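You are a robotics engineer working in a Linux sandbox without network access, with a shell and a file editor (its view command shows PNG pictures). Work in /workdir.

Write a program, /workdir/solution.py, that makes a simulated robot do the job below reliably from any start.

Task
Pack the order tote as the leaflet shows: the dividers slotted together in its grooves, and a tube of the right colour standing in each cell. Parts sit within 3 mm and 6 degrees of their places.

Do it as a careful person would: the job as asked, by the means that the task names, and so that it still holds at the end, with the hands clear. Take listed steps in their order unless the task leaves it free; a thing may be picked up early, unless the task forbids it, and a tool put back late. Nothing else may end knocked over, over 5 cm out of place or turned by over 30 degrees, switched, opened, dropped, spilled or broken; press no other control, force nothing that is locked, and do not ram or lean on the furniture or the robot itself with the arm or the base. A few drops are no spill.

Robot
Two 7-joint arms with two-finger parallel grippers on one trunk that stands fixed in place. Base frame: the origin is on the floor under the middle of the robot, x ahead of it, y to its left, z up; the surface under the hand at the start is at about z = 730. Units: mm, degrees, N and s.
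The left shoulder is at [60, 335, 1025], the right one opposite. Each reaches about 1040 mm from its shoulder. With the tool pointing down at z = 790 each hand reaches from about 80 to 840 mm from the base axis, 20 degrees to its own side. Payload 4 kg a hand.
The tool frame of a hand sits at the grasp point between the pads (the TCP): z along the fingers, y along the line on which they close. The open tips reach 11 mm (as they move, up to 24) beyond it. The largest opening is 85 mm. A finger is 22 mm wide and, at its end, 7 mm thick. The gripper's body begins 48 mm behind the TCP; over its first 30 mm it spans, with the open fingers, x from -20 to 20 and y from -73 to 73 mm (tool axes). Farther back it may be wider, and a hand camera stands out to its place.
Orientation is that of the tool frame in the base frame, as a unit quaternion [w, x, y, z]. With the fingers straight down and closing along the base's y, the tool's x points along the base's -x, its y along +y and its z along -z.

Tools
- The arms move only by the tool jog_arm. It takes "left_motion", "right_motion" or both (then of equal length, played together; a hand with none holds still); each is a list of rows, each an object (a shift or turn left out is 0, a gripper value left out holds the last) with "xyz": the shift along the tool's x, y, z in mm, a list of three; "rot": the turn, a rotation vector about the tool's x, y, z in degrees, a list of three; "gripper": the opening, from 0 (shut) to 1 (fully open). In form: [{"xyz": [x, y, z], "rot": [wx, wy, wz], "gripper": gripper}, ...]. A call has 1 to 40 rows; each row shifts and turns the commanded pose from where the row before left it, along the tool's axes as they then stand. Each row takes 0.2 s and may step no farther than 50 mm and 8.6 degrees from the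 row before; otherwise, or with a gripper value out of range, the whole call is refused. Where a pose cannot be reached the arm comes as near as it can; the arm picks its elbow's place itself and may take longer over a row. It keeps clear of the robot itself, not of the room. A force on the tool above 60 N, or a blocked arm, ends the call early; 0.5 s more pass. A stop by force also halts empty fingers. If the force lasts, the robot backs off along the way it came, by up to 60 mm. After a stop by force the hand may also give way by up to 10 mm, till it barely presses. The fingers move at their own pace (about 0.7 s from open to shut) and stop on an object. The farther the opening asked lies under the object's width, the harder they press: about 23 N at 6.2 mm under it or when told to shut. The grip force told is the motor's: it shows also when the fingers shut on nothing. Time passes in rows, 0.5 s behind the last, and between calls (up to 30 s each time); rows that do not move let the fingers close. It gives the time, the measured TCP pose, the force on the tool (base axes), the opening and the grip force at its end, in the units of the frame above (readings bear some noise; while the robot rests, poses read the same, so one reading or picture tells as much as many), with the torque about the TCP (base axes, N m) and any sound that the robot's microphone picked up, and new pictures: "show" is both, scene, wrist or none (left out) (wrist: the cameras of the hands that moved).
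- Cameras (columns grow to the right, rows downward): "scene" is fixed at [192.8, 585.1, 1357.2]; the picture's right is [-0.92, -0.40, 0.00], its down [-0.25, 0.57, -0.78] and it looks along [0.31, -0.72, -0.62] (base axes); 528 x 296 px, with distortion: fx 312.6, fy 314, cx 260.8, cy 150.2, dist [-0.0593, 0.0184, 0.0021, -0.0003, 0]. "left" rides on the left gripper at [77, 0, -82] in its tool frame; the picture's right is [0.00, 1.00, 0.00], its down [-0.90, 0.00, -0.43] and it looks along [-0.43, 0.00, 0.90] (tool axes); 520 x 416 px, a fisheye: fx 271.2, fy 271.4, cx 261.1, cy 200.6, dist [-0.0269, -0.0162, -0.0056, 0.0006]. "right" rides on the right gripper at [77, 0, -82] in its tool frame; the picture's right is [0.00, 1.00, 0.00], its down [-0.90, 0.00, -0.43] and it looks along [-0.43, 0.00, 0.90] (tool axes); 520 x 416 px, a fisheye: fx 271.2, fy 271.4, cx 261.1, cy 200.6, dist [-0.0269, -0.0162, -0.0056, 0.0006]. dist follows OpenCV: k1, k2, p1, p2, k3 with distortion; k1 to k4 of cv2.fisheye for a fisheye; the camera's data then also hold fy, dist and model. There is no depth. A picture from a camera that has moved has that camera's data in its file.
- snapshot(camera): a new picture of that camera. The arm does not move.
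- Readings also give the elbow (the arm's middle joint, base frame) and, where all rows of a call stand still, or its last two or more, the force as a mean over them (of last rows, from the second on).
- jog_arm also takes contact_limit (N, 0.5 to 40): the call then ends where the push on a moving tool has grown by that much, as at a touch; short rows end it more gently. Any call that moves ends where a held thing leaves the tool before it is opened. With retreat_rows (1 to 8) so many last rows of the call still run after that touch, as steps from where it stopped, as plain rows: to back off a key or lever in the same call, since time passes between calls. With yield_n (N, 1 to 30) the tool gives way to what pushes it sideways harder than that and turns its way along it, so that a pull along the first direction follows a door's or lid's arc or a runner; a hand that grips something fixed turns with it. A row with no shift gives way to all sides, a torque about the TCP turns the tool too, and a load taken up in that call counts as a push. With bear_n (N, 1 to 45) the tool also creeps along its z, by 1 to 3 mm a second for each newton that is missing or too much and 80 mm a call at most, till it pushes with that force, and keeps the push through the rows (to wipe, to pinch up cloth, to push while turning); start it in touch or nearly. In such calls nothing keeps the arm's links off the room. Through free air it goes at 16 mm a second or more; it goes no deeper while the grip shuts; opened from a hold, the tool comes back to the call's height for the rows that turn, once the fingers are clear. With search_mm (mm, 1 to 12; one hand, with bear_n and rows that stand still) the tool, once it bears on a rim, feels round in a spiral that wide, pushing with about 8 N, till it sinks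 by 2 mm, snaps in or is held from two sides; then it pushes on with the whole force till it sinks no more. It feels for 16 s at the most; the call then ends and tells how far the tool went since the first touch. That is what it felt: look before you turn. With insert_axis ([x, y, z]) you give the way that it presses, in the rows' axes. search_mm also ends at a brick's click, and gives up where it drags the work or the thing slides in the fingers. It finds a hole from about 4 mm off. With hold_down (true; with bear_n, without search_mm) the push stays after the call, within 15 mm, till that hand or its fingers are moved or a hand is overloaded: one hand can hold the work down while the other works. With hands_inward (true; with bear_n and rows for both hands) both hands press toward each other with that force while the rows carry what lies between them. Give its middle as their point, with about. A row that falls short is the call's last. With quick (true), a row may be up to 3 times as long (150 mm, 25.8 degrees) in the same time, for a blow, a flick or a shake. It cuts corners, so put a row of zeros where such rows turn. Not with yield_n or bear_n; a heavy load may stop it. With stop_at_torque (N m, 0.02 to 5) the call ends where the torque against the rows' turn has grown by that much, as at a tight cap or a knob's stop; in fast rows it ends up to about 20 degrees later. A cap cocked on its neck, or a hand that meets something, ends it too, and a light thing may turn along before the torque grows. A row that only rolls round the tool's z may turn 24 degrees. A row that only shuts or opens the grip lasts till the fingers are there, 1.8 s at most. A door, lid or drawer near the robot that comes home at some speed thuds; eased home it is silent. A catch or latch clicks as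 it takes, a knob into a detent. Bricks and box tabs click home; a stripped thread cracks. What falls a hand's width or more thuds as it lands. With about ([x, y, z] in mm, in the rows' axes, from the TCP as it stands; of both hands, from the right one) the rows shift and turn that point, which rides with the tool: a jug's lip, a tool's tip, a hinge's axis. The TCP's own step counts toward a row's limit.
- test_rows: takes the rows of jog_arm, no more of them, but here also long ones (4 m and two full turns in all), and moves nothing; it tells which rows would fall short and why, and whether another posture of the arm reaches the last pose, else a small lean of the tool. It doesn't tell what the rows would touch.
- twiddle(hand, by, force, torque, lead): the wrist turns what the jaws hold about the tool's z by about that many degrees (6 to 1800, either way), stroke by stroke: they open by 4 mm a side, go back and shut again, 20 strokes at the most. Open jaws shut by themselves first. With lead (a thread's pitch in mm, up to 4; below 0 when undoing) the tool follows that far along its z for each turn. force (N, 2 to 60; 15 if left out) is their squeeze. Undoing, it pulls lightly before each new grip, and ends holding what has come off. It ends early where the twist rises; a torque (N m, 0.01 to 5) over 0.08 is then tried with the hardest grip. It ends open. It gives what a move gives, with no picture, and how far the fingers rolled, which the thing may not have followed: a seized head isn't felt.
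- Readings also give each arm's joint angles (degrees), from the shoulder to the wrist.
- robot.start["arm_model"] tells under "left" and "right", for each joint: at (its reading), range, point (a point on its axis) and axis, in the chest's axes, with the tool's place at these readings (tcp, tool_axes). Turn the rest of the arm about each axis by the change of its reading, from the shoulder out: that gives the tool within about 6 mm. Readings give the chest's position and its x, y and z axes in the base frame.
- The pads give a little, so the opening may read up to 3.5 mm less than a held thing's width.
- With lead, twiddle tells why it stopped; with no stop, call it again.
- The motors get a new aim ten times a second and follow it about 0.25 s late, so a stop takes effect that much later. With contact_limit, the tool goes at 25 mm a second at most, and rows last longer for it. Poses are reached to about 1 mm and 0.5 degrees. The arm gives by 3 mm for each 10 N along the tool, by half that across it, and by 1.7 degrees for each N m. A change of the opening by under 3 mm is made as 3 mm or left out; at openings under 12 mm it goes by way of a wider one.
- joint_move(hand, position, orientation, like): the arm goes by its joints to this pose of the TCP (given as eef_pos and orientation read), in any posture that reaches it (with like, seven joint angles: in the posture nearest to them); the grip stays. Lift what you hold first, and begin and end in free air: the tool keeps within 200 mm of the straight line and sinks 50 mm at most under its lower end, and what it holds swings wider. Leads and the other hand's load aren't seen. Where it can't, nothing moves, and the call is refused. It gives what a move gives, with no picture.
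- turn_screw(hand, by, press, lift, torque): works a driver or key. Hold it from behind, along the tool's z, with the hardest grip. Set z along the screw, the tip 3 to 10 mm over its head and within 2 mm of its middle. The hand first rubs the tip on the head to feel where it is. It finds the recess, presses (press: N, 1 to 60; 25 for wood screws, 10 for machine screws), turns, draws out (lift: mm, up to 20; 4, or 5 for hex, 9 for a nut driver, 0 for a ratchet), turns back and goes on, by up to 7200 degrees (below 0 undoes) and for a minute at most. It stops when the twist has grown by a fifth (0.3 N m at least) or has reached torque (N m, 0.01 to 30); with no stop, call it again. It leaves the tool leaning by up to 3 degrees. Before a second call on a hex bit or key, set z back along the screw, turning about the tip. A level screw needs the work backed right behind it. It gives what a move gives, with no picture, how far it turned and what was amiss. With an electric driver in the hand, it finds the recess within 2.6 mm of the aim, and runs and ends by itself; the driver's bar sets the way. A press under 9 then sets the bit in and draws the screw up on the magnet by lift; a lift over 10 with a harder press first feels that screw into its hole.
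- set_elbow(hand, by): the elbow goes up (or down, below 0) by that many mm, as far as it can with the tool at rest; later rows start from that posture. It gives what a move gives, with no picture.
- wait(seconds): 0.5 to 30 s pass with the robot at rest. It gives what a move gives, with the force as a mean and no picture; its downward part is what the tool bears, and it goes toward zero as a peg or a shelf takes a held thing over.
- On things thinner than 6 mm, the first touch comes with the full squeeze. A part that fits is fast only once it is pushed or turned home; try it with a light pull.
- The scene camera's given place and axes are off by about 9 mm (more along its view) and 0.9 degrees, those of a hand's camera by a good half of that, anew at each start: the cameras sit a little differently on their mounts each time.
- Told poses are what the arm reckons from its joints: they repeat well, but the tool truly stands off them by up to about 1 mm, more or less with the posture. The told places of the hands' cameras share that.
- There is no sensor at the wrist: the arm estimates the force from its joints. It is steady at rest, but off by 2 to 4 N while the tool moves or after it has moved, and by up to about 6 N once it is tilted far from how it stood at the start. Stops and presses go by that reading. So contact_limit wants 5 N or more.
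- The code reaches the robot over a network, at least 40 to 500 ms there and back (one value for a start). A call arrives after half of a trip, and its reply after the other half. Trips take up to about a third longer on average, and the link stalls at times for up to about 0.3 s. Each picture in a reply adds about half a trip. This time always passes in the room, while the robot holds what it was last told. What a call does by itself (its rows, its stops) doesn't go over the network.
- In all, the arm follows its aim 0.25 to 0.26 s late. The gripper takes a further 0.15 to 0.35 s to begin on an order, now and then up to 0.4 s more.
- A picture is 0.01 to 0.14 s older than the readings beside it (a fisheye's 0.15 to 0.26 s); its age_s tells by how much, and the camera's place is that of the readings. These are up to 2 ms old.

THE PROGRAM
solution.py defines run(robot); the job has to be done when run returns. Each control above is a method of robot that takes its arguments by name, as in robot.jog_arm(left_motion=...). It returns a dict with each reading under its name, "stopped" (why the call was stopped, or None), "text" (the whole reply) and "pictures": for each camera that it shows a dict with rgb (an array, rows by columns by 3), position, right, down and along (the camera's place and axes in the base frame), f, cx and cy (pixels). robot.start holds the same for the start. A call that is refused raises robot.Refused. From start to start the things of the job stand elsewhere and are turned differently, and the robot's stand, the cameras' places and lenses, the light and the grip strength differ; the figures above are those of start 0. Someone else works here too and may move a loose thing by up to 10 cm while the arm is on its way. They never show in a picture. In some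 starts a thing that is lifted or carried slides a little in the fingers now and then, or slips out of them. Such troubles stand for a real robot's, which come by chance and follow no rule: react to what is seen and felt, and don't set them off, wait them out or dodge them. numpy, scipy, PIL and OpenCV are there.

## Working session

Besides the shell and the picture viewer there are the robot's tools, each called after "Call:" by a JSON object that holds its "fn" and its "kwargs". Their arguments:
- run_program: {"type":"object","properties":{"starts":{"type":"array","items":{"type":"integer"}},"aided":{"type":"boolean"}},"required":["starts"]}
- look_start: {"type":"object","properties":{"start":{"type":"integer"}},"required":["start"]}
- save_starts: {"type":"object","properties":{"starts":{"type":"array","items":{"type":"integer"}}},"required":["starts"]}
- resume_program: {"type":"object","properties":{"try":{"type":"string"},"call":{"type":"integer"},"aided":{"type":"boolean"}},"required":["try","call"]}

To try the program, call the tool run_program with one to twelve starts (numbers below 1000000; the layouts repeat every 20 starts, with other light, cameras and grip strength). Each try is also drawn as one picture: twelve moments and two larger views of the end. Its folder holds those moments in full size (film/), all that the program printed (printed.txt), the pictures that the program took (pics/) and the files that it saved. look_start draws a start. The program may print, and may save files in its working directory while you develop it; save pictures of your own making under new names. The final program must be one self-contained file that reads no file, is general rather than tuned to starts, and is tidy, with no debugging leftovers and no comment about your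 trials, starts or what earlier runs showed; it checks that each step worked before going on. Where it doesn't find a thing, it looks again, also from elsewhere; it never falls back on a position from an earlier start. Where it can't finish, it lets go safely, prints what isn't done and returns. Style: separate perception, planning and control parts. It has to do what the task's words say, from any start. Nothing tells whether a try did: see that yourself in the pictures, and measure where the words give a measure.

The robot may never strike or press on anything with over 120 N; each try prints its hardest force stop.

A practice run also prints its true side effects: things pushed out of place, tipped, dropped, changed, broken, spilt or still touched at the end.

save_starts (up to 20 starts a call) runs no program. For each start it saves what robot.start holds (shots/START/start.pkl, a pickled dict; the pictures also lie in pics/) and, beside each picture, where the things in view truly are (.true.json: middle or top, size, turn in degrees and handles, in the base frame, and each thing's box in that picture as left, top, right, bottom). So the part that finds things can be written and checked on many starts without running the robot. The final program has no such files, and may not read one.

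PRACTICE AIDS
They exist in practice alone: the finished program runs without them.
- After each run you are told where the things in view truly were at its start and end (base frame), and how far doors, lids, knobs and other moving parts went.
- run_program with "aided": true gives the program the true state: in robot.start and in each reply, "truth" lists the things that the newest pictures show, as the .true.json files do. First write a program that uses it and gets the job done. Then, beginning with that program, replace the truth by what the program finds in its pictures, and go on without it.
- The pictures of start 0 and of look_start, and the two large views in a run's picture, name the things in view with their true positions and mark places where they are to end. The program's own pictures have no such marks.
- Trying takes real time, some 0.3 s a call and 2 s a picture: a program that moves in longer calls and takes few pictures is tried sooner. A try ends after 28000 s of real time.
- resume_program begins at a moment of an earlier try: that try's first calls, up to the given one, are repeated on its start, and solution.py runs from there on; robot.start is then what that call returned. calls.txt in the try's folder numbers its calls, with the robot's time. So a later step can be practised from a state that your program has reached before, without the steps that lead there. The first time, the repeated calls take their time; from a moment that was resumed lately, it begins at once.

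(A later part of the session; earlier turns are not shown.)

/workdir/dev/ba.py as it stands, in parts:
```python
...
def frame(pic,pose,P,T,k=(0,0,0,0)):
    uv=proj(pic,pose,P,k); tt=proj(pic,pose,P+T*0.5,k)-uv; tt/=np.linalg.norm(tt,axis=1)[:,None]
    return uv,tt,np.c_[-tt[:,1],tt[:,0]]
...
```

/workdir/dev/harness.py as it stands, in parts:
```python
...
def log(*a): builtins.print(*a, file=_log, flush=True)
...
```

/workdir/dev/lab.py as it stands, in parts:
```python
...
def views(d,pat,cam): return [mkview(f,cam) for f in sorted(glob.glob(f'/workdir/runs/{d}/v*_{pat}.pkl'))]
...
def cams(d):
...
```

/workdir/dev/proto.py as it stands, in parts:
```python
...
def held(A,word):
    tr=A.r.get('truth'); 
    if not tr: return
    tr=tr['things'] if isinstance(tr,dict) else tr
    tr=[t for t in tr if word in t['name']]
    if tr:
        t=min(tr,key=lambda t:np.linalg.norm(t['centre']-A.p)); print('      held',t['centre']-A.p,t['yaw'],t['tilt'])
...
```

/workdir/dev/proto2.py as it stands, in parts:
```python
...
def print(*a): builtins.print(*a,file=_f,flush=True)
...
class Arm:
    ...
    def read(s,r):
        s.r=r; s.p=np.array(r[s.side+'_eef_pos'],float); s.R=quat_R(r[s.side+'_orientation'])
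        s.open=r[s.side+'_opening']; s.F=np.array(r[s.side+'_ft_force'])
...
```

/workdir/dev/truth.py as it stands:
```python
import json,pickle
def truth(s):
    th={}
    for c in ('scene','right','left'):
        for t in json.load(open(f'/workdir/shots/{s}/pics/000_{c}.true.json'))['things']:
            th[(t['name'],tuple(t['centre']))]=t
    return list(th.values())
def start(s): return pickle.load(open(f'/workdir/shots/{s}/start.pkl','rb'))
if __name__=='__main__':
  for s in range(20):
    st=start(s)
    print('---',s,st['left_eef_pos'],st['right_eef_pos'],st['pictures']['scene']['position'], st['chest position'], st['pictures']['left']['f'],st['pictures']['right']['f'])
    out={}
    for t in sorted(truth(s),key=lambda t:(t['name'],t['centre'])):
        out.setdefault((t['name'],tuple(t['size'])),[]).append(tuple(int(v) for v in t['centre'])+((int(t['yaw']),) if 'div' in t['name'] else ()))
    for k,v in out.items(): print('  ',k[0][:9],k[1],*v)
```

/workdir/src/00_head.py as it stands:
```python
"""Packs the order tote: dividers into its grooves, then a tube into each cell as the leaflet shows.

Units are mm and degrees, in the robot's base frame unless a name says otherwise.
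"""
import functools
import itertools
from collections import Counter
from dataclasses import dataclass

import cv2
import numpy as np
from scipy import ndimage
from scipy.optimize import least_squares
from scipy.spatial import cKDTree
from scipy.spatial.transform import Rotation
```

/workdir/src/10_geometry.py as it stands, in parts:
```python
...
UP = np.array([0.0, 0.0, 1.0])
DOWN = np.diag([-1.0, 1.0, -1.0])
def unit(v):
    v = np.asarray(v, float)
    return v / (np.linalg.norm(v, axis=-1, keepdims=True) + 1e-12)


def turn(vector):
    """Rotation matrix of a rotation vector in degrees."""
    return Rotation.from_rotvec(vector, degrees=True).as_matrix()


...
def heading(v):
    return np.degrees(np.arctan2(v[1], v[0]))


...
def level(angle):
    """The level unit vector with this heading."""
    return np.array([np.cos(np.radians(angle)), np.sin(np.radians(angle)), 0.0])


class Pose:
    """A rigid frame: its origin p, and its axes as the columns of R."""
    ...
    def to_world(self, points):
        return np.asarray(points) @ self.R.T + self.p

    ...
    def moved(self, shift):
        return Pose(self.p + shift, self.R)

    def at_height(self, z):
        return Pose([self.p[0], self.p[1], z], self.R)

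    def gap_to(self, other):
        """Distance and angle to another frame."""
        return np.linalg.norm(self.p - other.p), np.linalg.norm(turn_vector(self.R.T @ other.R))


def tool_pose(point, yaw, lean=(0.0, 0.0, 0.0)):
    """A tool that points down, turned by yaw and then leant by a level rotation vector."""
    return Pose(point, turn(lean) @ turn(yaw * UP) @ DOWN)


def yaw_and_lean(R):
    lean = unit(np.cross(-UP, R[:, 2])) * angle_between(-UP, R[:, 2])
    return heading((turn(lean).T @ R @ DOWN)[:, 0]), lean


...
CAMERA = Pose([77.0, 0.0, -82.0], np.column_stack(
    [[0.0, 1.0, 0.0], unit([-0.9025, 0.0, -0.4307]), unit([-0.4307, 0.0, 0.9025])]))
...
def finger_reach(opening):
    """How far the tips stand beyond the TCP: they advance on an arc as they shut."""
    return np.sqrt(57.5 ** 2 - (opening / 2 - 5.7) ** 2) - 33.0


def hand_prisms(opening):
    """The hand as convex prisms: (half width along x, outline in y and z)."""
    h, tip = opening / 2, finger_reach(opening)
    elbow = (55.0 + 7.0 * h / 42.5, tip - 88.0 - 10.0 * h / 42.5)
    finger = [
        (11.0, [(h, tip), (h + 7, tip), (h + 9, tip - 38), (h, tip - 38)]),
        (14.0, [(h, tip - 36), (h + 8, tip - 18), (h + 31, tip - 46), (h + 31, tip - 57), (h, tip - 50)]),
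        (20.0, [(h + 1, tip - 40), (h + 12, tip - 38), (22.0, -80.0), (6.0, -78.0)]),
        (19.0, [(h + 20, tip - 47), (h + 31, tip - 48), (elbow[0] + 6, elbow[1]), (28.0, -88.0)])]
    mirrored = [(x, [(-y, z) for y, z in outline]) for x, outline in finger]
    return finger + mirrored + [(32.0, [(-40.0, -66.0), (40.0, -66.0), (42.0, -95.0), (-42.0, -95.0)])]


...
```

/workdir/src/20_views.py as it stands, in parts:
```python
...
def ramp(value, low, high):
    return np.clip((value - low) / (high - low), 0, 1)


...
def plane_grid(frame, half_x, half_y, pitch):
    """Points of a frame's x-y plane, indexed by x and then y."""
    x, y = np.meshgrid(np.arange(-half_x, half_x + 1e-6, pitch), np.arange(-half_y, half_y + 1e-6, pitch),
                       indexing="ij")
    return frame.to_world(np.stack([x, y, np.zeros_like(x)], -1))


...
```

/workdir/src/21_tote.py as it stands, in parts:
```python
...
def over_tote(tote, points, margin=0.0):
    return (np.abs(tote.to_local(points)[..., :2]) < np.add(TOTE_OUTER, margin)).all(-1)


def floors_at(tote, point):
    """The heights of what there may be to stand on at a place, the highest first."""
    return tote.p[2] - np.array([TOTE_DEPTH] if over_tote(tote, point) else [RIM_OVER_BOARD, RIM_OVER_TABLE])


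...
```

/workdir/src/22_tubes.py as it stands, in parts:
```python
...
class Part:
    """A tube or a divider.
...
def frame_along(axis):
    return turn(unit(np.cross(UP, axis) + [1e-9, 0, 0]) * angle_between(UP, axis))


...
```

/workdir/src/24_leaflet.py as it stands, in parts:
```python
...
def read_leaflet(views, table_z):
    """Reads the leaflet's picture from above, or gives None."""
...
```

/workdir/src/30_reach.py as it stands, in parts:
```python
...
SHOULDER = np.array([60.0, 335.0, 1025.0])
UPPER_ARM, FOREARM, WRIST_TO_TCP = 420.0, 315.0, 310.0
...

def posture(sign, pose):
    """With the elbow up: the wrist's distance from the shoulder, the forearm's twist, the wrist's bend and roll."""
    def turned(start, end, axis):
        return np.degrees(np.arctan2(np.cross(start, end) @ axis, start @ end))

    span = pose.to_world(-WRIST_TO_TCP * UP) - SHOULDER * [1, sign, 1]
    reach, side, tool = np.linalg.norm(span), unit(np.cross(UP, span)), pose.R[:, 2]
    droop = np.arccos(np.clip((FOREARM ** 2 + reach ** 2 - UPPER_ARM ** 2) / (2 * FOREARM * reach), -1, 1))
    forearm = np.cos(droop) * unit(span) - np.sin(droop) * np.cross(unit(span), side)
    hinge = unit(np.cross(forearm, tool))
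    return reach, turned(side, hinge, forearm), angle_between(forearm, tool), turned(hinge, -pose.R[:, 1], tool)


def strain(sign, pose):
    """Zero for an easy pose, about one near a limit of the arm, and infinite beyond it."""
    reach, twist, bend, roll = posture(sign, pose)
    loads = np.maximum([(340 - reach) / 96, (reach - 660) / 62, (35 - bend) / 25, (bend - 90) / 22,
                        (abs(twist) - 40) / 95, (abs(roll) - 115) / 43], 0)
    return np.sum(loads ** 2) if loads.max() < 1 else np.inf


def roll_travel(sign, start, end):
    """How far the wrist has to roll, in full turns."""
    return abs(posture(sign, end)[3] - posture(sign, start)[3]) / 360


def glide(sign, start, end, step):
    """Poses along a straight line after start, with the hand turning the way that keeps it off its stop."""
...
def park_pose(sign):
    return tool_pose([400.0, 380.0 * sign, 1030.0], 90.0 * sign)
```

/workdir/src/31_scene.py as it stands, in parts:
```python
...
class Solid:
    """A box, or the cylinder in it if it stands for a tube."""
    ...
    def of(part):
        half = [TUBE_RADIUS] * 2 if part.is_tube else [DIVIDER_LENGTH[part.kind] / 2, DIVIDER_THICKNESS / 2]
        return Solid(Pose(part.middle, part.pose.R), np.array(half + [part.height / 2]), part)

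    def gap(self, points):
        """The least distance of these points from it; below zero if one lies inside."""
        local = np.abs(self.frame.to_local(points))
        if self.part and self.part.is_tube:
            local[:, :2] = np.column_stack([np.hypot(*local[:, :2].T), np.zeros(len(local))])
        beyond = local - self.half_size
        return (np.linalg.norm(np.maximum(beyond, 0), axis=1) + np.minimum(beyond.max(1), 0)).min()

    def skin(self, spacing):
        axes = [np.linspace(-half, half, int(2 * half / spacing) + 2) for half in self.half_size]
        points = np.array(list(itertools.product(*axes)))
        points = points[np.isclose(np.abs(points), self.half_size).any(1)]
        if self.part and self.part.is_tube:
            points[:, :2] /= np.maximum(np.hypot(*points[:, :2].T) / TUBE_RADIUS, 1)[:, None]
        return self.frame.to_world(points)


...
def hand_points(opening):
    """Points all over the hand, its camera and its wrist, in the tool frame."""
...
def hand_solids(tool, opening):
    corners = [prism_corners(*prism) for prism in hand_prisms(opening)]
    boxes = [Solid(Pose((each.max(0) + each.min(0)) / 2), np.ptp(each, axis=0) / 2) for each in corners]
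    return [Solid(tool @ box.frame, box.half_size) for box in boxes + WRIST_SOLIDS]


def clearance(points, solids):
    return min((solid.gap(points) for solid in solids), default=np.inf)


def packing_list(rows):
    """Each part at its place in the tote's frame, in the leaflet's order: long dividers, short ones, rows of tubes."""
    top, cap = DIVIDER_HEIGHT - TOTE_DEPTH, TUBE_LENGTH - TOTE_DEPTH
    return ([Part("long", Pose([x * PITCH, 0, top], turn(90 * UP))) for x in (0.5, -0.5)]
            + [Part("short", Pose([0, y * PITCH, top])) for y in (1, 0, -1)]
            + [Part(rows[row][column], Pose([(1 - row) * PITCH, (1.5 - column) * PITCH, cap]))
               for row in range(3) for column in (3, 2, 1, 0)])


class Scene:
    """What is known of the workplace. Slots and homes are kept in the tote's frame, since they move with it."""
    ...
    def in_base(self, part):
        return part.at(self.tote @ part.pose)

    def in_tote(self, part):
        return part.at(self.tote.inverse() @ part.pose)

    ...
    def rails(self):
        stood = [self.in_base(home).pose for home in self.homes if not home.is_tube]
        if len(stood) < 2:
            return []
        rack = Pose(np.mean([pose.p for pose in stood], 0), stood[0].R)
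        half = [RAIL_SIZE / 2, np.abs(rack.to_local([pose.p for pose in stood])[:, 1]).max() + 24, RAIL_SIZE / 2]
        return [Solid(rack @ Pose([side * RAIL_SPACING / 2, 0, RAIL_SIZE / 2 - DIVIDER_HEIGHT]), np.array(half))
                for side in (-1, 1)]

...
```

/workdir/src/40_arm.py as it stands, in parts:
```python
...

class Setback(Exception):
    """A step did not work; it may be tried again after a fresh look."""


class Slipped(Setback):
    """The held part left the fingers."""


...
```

```bash
cd /workdir; python3 - <<'E'
p='src/31_scene.py'; s=open(p).read()
s=s.replace('''        return [Solid(rack @ Pose([side * RAIL_SPACING / 2, 0, RAIL_SIZE / 2 - DIVIDER_HEIGHT]), np.array(half))
                for side in (-1, 1)]''','''        height = RAIL_SIZE / 2 - DIVIDER_HEIGHT - 2     # a little low, as finger tips may rest on a rail
        return [Solid(rack @ Pose([side * RAIL_SPACING / 2, 0, height]), np.array(half)) for side in (-1, 1)]''')
open(p,'w').write(s)
E
cat > src/32_plans.py <<'E'
# ----------------------------------------------------------------------------------------------
# Planning: views, routes, grasps and handovers
# ----------------------------------------------------------------------------------------------

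HOVER = 85.0        # how far a hand stands back from a grasp or a seat before it goes in


def cheapest(options, finish):
    """Of (cost, option) pairs, the one with the least cost + finish(option), as such a pair."""
    best = (np.inf, None)
    for cost, option in sorted(options, key=lambda pair: pair[0]):
        if cost >= best[0]:
            break
        cost += finish(option)
        best = (cost, option) if cost < best[0] else best
    return best


def crowding(gap, least, plenty):
    return np.inf if gap < least else 0.8 * ramp(gap, plenty, least)


def plan_view(sign, now, solids, point, azimuth, slant, distance):
    """An easy pose whose camera looks at a point from about this direction, or None."""
    options = []
    for yaw, share, farther in itertools.product(range(0, 360, 30), (0.0, 0.5, 1.0), (0, 50)):
        eye = point + (distance + farther) * turn(slant * level(azimuth + 90)) @ UP
        R = tool_pose(eye, yaw, share * slant * level(azimuth + 90)).R
        pose, (x, y, z) = Pose(eye - R @ CAMERA.p, R), (point - eye) @ R
        off_middle = ((np.degrees(np.arctan2(-x, z)) - 10) / 30) ** 2 + (np.degrees(np.arctan2(y, z)) / 60) ** 2
        options.append((3 * strain(sign, pose) + 3 * roll_travel(sign, now, pose) + off_middle + farther / 150, pose))
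    return cheapest(options, lambda pose: crowding(clearance(pose.to_world(hand_points(85)), solids), 15, 30))[1]


def plan_route(sign, start, end, points, solids, lowest):
    """Up, across and down, so that these points of hand and load cross above lowest and clear of the solids."""
    for height in np.arange(min(start.p[2], end.p[2]), 1200, 12.0):
        up, across = start.at_height(max(height, start.p[2])), end.at_height(max(height, end.p[2]))
        swept = [pose.to_world(points) for pose in glide(sign, up, across, 25.0)]
        if min(each[:, 2].min() for each in swept) >= lowest and all(clearance(each, solids) > 9 for each in swept):
            return [pose for pose, last in ((up, start), (across, up), (end, across)) if pose.gap_to(last) > (0.01, 0.01)]
    raise Setback("there is no free way to %s" % end.p.round())


@dataclass
class Grasp:
    grip: Pose          # the tool in the part's frame
    width: float
    opening: float      # on the way in
    from_top: bool      # whether the part can be put into its slot with this grip


def way_out(tool):
    """The steepest direction in which the fingers can slide off what they hold."""
    return unit(UP - tool.R[:, 1] * tool.R[2, 1])


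def hand_on_way(tool, opening):
    points = tool.to_world(hand_points(round(opening)))
    return np.vstack([points + back * way_out(tool) for back in (0, 20, 45, 75, 110)])


def spins(part):
    """The turns about its own z that leave a part as it is."""
    return [Pose([0, 0, 0], turn(angle * UP)) for angle in range(0, 360, 15 if part.is_tube else 180)]


def top_grips(part):
    """Grips on a part's top, each with its cost: in the middle or off it, straight or leaning along the pads."""
    offsets = [0] if part.is_tube else [0, -21, 21, -42, 42] if part.kind == "short" else [0, -21, 21, -60, 60]
    return [(abs(offset) / 25 + abs(lean) / 10, Pose([offset, 0, -8], DOWN @ turn([0, lean, 0])) @ Pose(-12 * UP))
            for offset in offsets for lean in (0, -12, 12)]


def top_grasps(part, grip):
    width, gaps = (2 * CAP_RADIUS, (9.0, 4.5)) if part.is_tube else (DIVIDER_THICKNESS, (11.0, 5.5))
    return [(0.7 * k, Grasp(spin @ grip, width, width + 2 * gap, True))
            for spin in spins(part) for k, gap in enumerate(gaps)]


def side_grasps(part):
    """Grasps that leave the top free for the other hand: across a tube's body, or on both long edges of a divider."""
    down = part.pose.R.T @ -UP
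    if part.is_tube:
        width, gaps, depths = 2 * TUBE_RADIUS, (7.5, 4.5), (14.0, 10.0)
        places = [(abs(depth - 44) / 30, -depth * UP) for depth in (44, 54, 36)]
        entries = [(abs(roll) / 25, level(heading(down) + roll)) for roll in (0, -25, 25)]
    else:
        width, gaps, depths = DIVIDER_HEIGHT, (5.5, 3.5), (8.0, DIVIDER_THICKNESS / 2)
        places = [(0.1 * k, np.array([side * x, 0, -DIVIDER_HEIGHT / 2])) for side in (-1, 1)
                  for k, x in enumerate((56, 65, 74) if part.kind == "long" else (46, 54))]
        entries = [(0.0, np.array([0, np.copysign(1, down[1]), 0]))]
    grasps = []
    for (aside, place), (rolled, entry), flip, lean, deep, wide in itertools.product(
            places, entries, (-1, 1), (0, -20, 20), (0, 1), (0, 1)):
        closing = flip * (np.cross(UP, entry) if part.is_tube else UP)
        R = np.column_stack([np.cross(closing, entry), closing, entry]) @ turn([0, lean, 0])
        grip = Pose(place, R) @ Pose((depths[deep] - finger_reach(width)) * UP)
        grasps.append((aside + rolled + abs(lean) / 30 + 0.5 * deep + 0.6 * wide,
                       Grasp(grip, width, width + 2 * gaps[wide], False)))
    return grasps


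def released_opening(part):
    return 40.0 if part.is_tube else 17.0


def pick_options(scene, sign, part, grasps):
    """Those of the (cost, grasp) pairs that the arm can reach without the hand going into the floor."""
    floors = floors_at(scene.tote, part.middle)
    floor = max(floors[floors < Solid.of(part).skin(20.0)[:, 2].min() + 4], default=floors[-1])
    options = []
    for cost, grasp in grasps:
        tool = part.pose @ grasp.grip
        cost += strain(sign, tool) + 0.5 * strain(sign, tool.moved(HOVER * way_out(tool)))
        if cost < np.inf and tool.R[2, 2] < -0.45 and tool.to_world(hand_points(round(grasp.width)))[:, 2].min() > floor - 0.4:
            options.append((cost, grasp))
    return options


def pick_crowding(part, grasp, solids):
    return crowding(clearance(hand_on_way(part.pose @ grasp.grip, grasp.opening), solids), 1.5, 8)


def plan_setdown(scene, sign, slot, grip, solids):
    """The cost and the tool's pose, in the tote's frame, for seating a part that is held by this top grip."""
    options = []
    for spin in spins(slot):
        seat = slot.pose @ spin @ grip
        tool = scene.tote @ seat
        options.append((strain(sign, tool) + 0.5 * strain(sign, tool.moved(slot.height * UP))
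                        + roll_travel(sign, park_pose(sign), tool), seat))
    return cheapest(options, lambda seat: crowding(
        clearance(hand_on_way(scene.tote @ seat, released_opening(slot)), solids), 0.3, 3))


@dataclass
class Handover:
    place: Pose         # of the part, upright in the air
    grasp: Grasp        # of the hand that takes it


@dataclass
class Plan:
    """How a part gets into a slot. With a handover, the other arm seats it."""

    sign: int
    part: Part
    grasp: Grasp
    seat: Pose
    handover: Handover = None


def plan_direct(scene, parts, slot):
    """The best plan in which one hand takes one of the parts by its top and seats it, or None."""
    best = (np.inf, None)
    for (cost, grip), sign, part in itertools.product(sorted(top_grips(slot), key=lambda pair: pair[0]), (1, -1), parts):
        options = pick_options(scene, sign, part, top_grasps(part, grip)) if cost < best[0] else []
        if not options or cost + min(pair[0] for pair in options) >= best[0]:
            continue
        solids = scene.solids(but=part)
        seating, seat = plan_setdown(scene, sign, slot, grip, solids)
        if seat:
            way = np.linalg.norm(part.pose.p - scene.tote.to_world(seat.p)) / 1000
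            options = [(more + roll_travel(sign, part.pose @ grasp.grip, scene.tote @ seat), grasp) for more, grasp in options]
            picking, grasp = cheapest(options, lambda grasp: pick_crowding(part, grasp, solids))
            if cost + seating + picking + way < best[0]:
                best = cost + seating + picking + way, Plan(sign, part, grasp, seat)
    return best[1]


def plan_meeting(scene, sign, part, held, grip, solids):
    """Where one hand should hold a part upright so that the other can take it by this top grip, or None."""
    holder, takes = hand_solids(held.grip, held.opening), []
    for _, grasp in top_grasps(part, grip)[::2]:
        askew = abs(grasp.grip.R[:, 1] @ held.grip.R[:, 1])
        if (askew < 0.14 or askew > 0.99) and clearance(grasp.grip.to_world(hand_points(round(grasp.opening))), holder) > 4:
            takes.append((askew, grasp))
    options = []
    for x, y, z, yaw in itertools.product((420, 500), (-130, 0, 130), (915, 960, 1010), range(0, 360, 20)):
        place = Pose([x, y, z], turn(yaw * UP))
        cost = strain(sign, place @ held.grip) + (z - 915) / 150 + 0.3 * over_tote(scene.tote, place.p, 20)
        for askew, grasp in takes if cost < np.inf else []:
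            tool = place @ grasp.grip
            options.append((cost + askew + strain(-sign, tool) + strain(-sign, tool.moved(HOVER * UP)), Handover(place, grasp)))

    def room(meeting):
        points = np.vstack([(meeting.place @ grasp.grip).to_world(hand_points(60)) for grasp in (held, meeting.grasp)])
        return crowding(min(clearance(points, solids), points[:, 2].min() - scene.tote.p[2] - 25), 15, 30)

    return cheapest(options, room)[1]


def plan_with_handover(scene, part, slot):
    """The best plan in which one hand rights a fallen part and the other seats it, or None."""
    solids, options = scene.solids(but=part), []
    for sign in (1, -1):
        seatings = [(cost + seating, grip, seat) for cost, grip in top_grips(slot)[:3]
                    for seating, seat in [plan_setdown(scene, -sign, slot, grip, solids)]]
        seating, grip, seat = min(seatings, key=lambda each: each[0])
        if seat:
            options += [(cost + seating + pick_crowding(part, grasp, solids), sign, grasp, grip, seat)
                        for cost, grasp in pick_options(scene, sign, part, side_grasps(part))]
    for cost, sign, grasp, grip, seat in sorted(options, key=lambda each: each[0])[:12]:
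        meeting = cost < np.inf and plan_meeting(scene, sign, part, grasp, grip, solids)
        if meeting:
            return Plan(sign, part, grasp, seat, meeting)
    return None


def plan_packing(scene, slot):
    """A plan that fills a slot, or None. A part that has fallen onto the tote goes first."""
    parts = [part for part in scene.loose if part.kind == slot.kind]
    parts = [part for part in parts if over_tote(scene.tote, Solid.of(part).skin(20.0)).any()] or parts
    plan = plan_direct(scene, parts, slot)
    for part in parts:
        plan = plan or plan_with_handover(scene, part, slot)
    return plan


def spare_places(scene, part, shunned):
    """Free places on the board where a part can stand for a while, away from a point; the nearest first."""
    if part.is_tube:
        corners = [[x * TOTE_OUTER[0], y * TOTE_OUTER[1]] for x in (-1, 1) for y in (-1, 1)]
        board = cv2.convexHull(np.float32(corners + [home.pose.p[:2] for home in scene.homes]))
        points = plane_grid(Pose((TUBE_LENGTH - RIM_OVER_BOARD) * UP), 450, 450, 18).reshape(-1, 3)
        places = [part.at(Pose(point)) for point in points if cv2.pointPolygonTest(board, point[:2].tolist(), False) >= 0]
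        solids, room = scene.solids(but=part), 18
    else:
        places = [part.at(home.pose) for home in scene.homes if not home.is_tube]
        solids, room = [solid for solid in scene.solids(but=part) if solid.part], 8
    places = [place for place in places if not over_tote(scene.tote, scene.in_base(place).middle)
              and np.linalg.norm(scene.in_base(place).middle - shunned) > (120 if part.is_tube else 60)
              and clearance(Solid.of(scene.in_base(place)).skin(12.0), solids) > room]
    return sorted(places, key=lambda place: np.linalg.norm(scene.in_base(place).middle - part.middle))


def plan_clearing(scene, slot):
    """A plan that moves aside a standing part which keeps the hands from a part for this slot, and its new place."""
    choices = []
    for part, sign in itertools.product([part for part in scene.loose if part.kind == slot.kind], (1, -1)):
        solids = scene.solids(but=part)
        for cost, grasp in pick_options(scene, sign, part, top_grasps(part, top_grips(part)[0][1]) + side_grasps(part)):
            points = hand_on_way(part.pose @ grasp.grip, grasp.opening)
            hit = [solid.part for solid in solids if solid.gap(points) < 3]
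            if hit and all(other in scene.loose and other.upright for other in hit):
                choices.append((len(hit) + cost, hit, part))
    tried = []
    for _, hit, part in sorted(choices, key=lambda choice: choice[0]):
        for blocker in [other for other in hit if other not in tried]:
            tried.append(blocker)
            for place in spare_places(scene, blocker, part.middle)[:6]:
                plan = plan_direct(scene, [blocker], place)
                if plan:
                    return plan, place
    return None, None


E
cat > dev/t_plan.py <<'E'
exec(open('/workdir/dev/lab.py').read())
from truth import truth
ROWS=[['red','red','blue','green'],['yellow','red','blue','blue'],['yellow','yellow','red','green']]
def true_scene(s):
    tr=truth(s); sc=Scene(); dv=[t for t in tr if 'div' in t['name']]; K=np.mean([t['centre'] for t in dv],0)
    sc.tote=Pose([K[0]+35,K[1]+250,793]); sc.slots=packing_list(ROWS)
    for t in tr:
        c=np.array(t['centre'],float)
        if 'div' in t['name']: sc.loose.append(Part('long' if max(t['size'])>150 else 'short',Pose(c+24*UP,turn(90*UP))))
        elif c[2]>760: sc.loose.append(Part(t['name'].split()[0],Pose(c+38*UP)))
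        else: sc.loose.append(Part(t['name'].split()[0],Pose(c+[38,0,0],frame_along(level(0)))))
    sc.homes=[sc.in_tote(p) for p in sc.loose if p.upright and abs(p.pose.p[2]-p.height-739)<2]
    if s==9:
        d='009_start9'; sc.leaflet=read_leaflet(views(d,'r_leaf',cams(d)['r']),730)
    return sc
if __name__=='__main__':
  for s in map(int,sys.argv[1:]):
    sc=true_scene(s); out=[]; t0=time.time()
    for slot in sc.slots:
        p=plan_packing(sc,slot)
        if p is None: out.append(slot.kind[0]+':NONE'); sc.filled.append(slot); continue
        y,l=yaw_and_lean((p.part.pose@p.grasp.grip).R); y2,l2=yaw_and_lean((sc.tote@p.seat).R)
        out.append('%s:%s%d>%d%s%s'%(slot.kind[0],'L' if p.sign>0 else 'R',round(y),round(y2),'/%d'%np.linalg.norm(l) if np.linalg.norm(l)>1 else '',' HO%s'%p.handover.place.p if p.handover else ''))
        sc.loose.remove(p.part); sc.filled.append(slot)
    print(s,'%.0fs'%(time.time()-t0),*out)
E
python3 - <<'E'
p='/workdir/src/40_arm.py'; s=open(p).read()
a=s.index('class Setback'); b=s.index('class Slipped')
open('/workdir/src/01_setback.py','w').write('\n'+s[a:b])
open(p,'w').write(s[:a]+s[b:])
E
python3 dev/t_plan.py 0 9 11 18 19
```

```text
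0 38s l:R-90>-90 l:R-90>-90 s:R90>180 s:R90>180 s:R90>180 g:R-30>-60 b:R-45>-60 r:R-45>-60 r:R-30>-60 b:L45>30 b:NONE r:NONE y:NONE g:NONE r:NONE y:NONE y:NONE
9 35s l:R-90>-90 l:L90>90 s:R90>180 s:L90>180 s:R90>180 g:R-15>-45 b:L75>60 r:L75>60 r:R-45>-60 b:L45>30 b:NONE r:NONE y:NONE g:NONE r:NONE y:NONE y:NONE
11 29s l:L90>90 l:R-90>-90 s:L90>180 s:R90>180 s:R90>180 g:L75>45 b:L75>60 r:L75>60 r:L60>60 b:L60>30 b:NONE r:NONE y:NONE g:NONE r:NONE y:NONE y:NONE
18 36s l:R-90>-90 l:R-90>-90 s:R90>180 s:R90>180 s:R90>180 g:R-30>-60 b:R-45>-60 r:R-45>-60 r:R-45>-60 b:R-120>-150 b:NONE r:NONE y:NONE g:NONE r:NONE y:NONE y:NONE
19 36s l:R-90>-90 l:L90>90 s:R90>180 s:L90>180 s:R90>180 g:R-15>-45 b:L75>60 r:L75>60 r:L90>60 b:L45>30 b:NONE r:NONE y:NONE g:NONE r:NONE y:NONE y:NONE
```

```bash
cd /workdir; python3 - <<'E'
p='src/10_geometry.py'; s=open(p).read()
s=s.replace('''        (14.0, [(h, tip - 36), (h + 8, tip - 18), (h + 31, tip - 46), (h + 31, tip - 57), (h, tip - 50)]),''','''        (11.0, [(h, tip - 36), (h + 8, tip - 18), (h + 16, tip - 28), (h + 16, tip - 38)]),
        (14.0, [(h, tip - 36), (h + 16, tip - 28), (h + 31, tip - 46), (h + 31, tip - 57), (h, tip - 50)]),''')
open(p,'w').write(s)
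p='src/30_reach.py'; s=open(p).read()
a=s.index('def posture'); b=s.index('def strain')
s=s[:a]+'''def posture(sign, pose):
    """With the elbow up: the wrist's distance from the shoulder, the forearm's twist, the wrist's bend and roll."""
    x, y, z = pose.p - WRIST_TO_TCP * pose.R[:, 2] - SHOULDER * [1, sign, 1]
    out, reach = math.hypot(x, y), math.hypot(x, y, z)
    droop = math.acos(max(-1.0, min(1.0, (FOREARM ** 2 + reach ** 2 - UPPER_ARM ** 2) / (2 * FOREARM * reach))))
    rise, level_share = math.sin(math.atan2(z, out) - droop), math.cos(math.atan2(z, out) - droop)
    x, y = x / out, y / out
    forearm = np.array([[rise * x, rise * y, -level_share], [-y, x, 0.0], [level_share * x, level_share * y, rise]])
    R = forearm @ pose.R
    twist, bend, roll = math.atan2(R[1, 2], R[0, 2]), math.acos(R[2, 2]), math.atan2(-R[2, 1], R[2, 0])
    return reach, math.degrees(twist), math.degrees(bend), math.degrees(roll)


'''+s[b:]
s=s.replace('''    loads = np.maximum([(340 - reach) / 96, (reach - 660) / 62, (35 - bend) / 25, (bend - 90) / 22,
                        (abs(twist) - 40) / 95, (abs(roll) - 115) / 43], 0)
    return np.sum(loads ** 2) if loads.max() < 1 else np.inf''','''    loads = [(340 - reach) / 96, (reach - 660) / 62, (35 - bend) / 25, (bend - 90) / 22,
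             (abs(twist) - 40) / 95, (abs(roll) - 115) / 43]
    return sum(load ** 2 for load in loads if load > 0) / 2 if max(loads) < 1 else np.inf''')
s=s.replace('Zero for an easy pose, about one near a limit of the arm, and infinite beyond it.','Zero for an easy pose, more near a limit of the arm, and infinite beyond it.')
open(p,'w').write(s)
p='src/00_head.py'; s=open(p).read(); s=s.replace('import itertools\n','import itertools\nimport math\n'); open(p,'w').write(s)
p='src/31_scene.py'; s=open(p).read()
a=s.index('    def gap(self'); b=s.index('    def skin')
s=s[:a]+'''    def gap(self, points):
        """The least distance of these points from it; below zero if one lies inside."""
        local = np.abs(self.frame.R.T @ (points - self.frame.p).T)
        if self.part and self.part.is_tube:
            local[0], local[1] = np.sqrt(local[0] ** 2 + local[1] ** 2), 0
        beyond = local - self.half_size[:, None]
        return np.sqrt((np.maximum(beyond, 0) ** 2).sum(0).min()) or beyond.max(0).min()

'''+s[b:]
a=s.index('def clearance'); b=s.index('def packing_list')
s=s[:a]+'''def clearance(points, solids, enough=40.0):
    """The least distance of the points from the solids, up to what is enough."""
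    for solid in solids:
        near = points[:, 2] < solid.frame.p[2] + np.abs(solid.frame.R[2]) @ solid.half_size + enough
        if near.any():
            enough = min(enough, solid.gap(points[near]))
    return enough


'''+s[b:]
open(p,'w').write(s)
p='src/32_plans.py'; s=open(p).read()
s=s.replace('''            way = np.linalg.norm(part.pose.p - scene.tote.to_world(seat.p)) / 1000
''','''            way = np.linalg.norm(part.pose.p - scene.tote.to_world(seat.p)) / 1000
            way += 0.6 * (sign * (part.pose.p[1] - scene.tote.p[1]) < 0)
''')
open(p,'w').write(s)
E
cat > /tmp/u.py <<'E'
exec(open('/workdir/dev/lab.py').read())
for f in ('009_start3','009_start16'):
  for line in open(f'/workdir/runs/{f}/log.txt'):
    m=re.search(r'#\d+ ([lr]) t\d+ \[(.*?)\] y(-?\d+) (\[.*?\])? ?o.*J \[(.*?)\]',line)
    if m and 'cal' in line:
        P=tool_pose(np.array(m[2].split(),float),float(m[3]),np.array(m[4][1:-1].split(),float) if m[4] else (0,0,0))
        print(m[1],np.round(posture(1 if m[1]=='l' else -1,P)),m[5])
E
python3 /tmp/u.py | head -12; python3 dev/t_plan.py 0 9 11 18 19
```

```text
r [513.   0.  61. -55.]  26  27 -12  93   6  61  50
r [569.   0.  67. 133.]   61   35   31   81  -18   69 -118
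r [568.   0.  67. 133.]   61   34   31   81  -18   69 -118
r [408.  28.  40.   5.]  26  20   2 115 -30  41  -3
r [593. -12.  81.  58.]  65  42  20  75   0  79 -48
r [429. -23.  40. -71.]  40  18  -8 111  27  41  68
l [541.   0.  63.  50.]  30  31 -15  87   8  64  44
l [ 600.    0.   71. -137.]   62   39   30   73  -19   73 -122
l [632.  11.  87. -59.]  61  47  11  64   4  86 -54
l [430. -27.  40. -12.]  24  23 -10 110 -21  38 -18
l [462.  23.  44.  68.]  34  24 -24 104  36  48  57
l [463.  23.  44.  68.]  34  24 -24 103  36  48  57
0 0s l:R-90>-90 l:R-90>-90 s:R90>180 s:R90>180 s:R90>180 g:L45>30 b:L75>60 r:L75>60 r:L60>60 b:L45>30 b:L75>45 r:L75>45 y:L60>45 g:NONE r:L75>45 y:L75>45 y:L60>45
9 1s l:R-90>-90 l:R-90>-90 s:R-90>0 s:R90>180 s:R90>180 g:L45>30 b:L75>60 r:L75>60 r:L60>60 b:L45>30 b:L75>45 r:L75>45 y:L60>45 g:NONE r:L180>-45 HO[ 500. -130.  960.] y:L75>45 y:L75>45
11 0s l:R-90>-90 l:R-90>-90 s:R-90>0 s:R-90>0 s:R90>180 g:L75>45 b:L75>60 r:L75>60 r:L60>60 b:L60>30 b:L75>45 r:L75>45 y:L60>45 g:NONE r:L90>45 y:L75>45 y:L75>45
18 0s l:R-90>-90 l:R-90>-90 s:R90>180 s:R90>180 s:R90>180 g:R-30>-60 b:L75>60 r:L75>60 r:L60>60 b:L45>30 b:L75>45 r:L75>45 y:L60>45 g:NONE r:L75>45 y:L75>45 y:L60>45
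19 0s l:R-90>-90 l:R-90>-90 s:R-90>0 s:R90>180 s:R90>180 g:L45>30 b:L75>60 r:L75>60 r:L90>60 b:L45>30 b:L75>45 r:L45>45 y:L60>45 g:NONE r:L90>45 y:L75>45 y:R-15>-45
```

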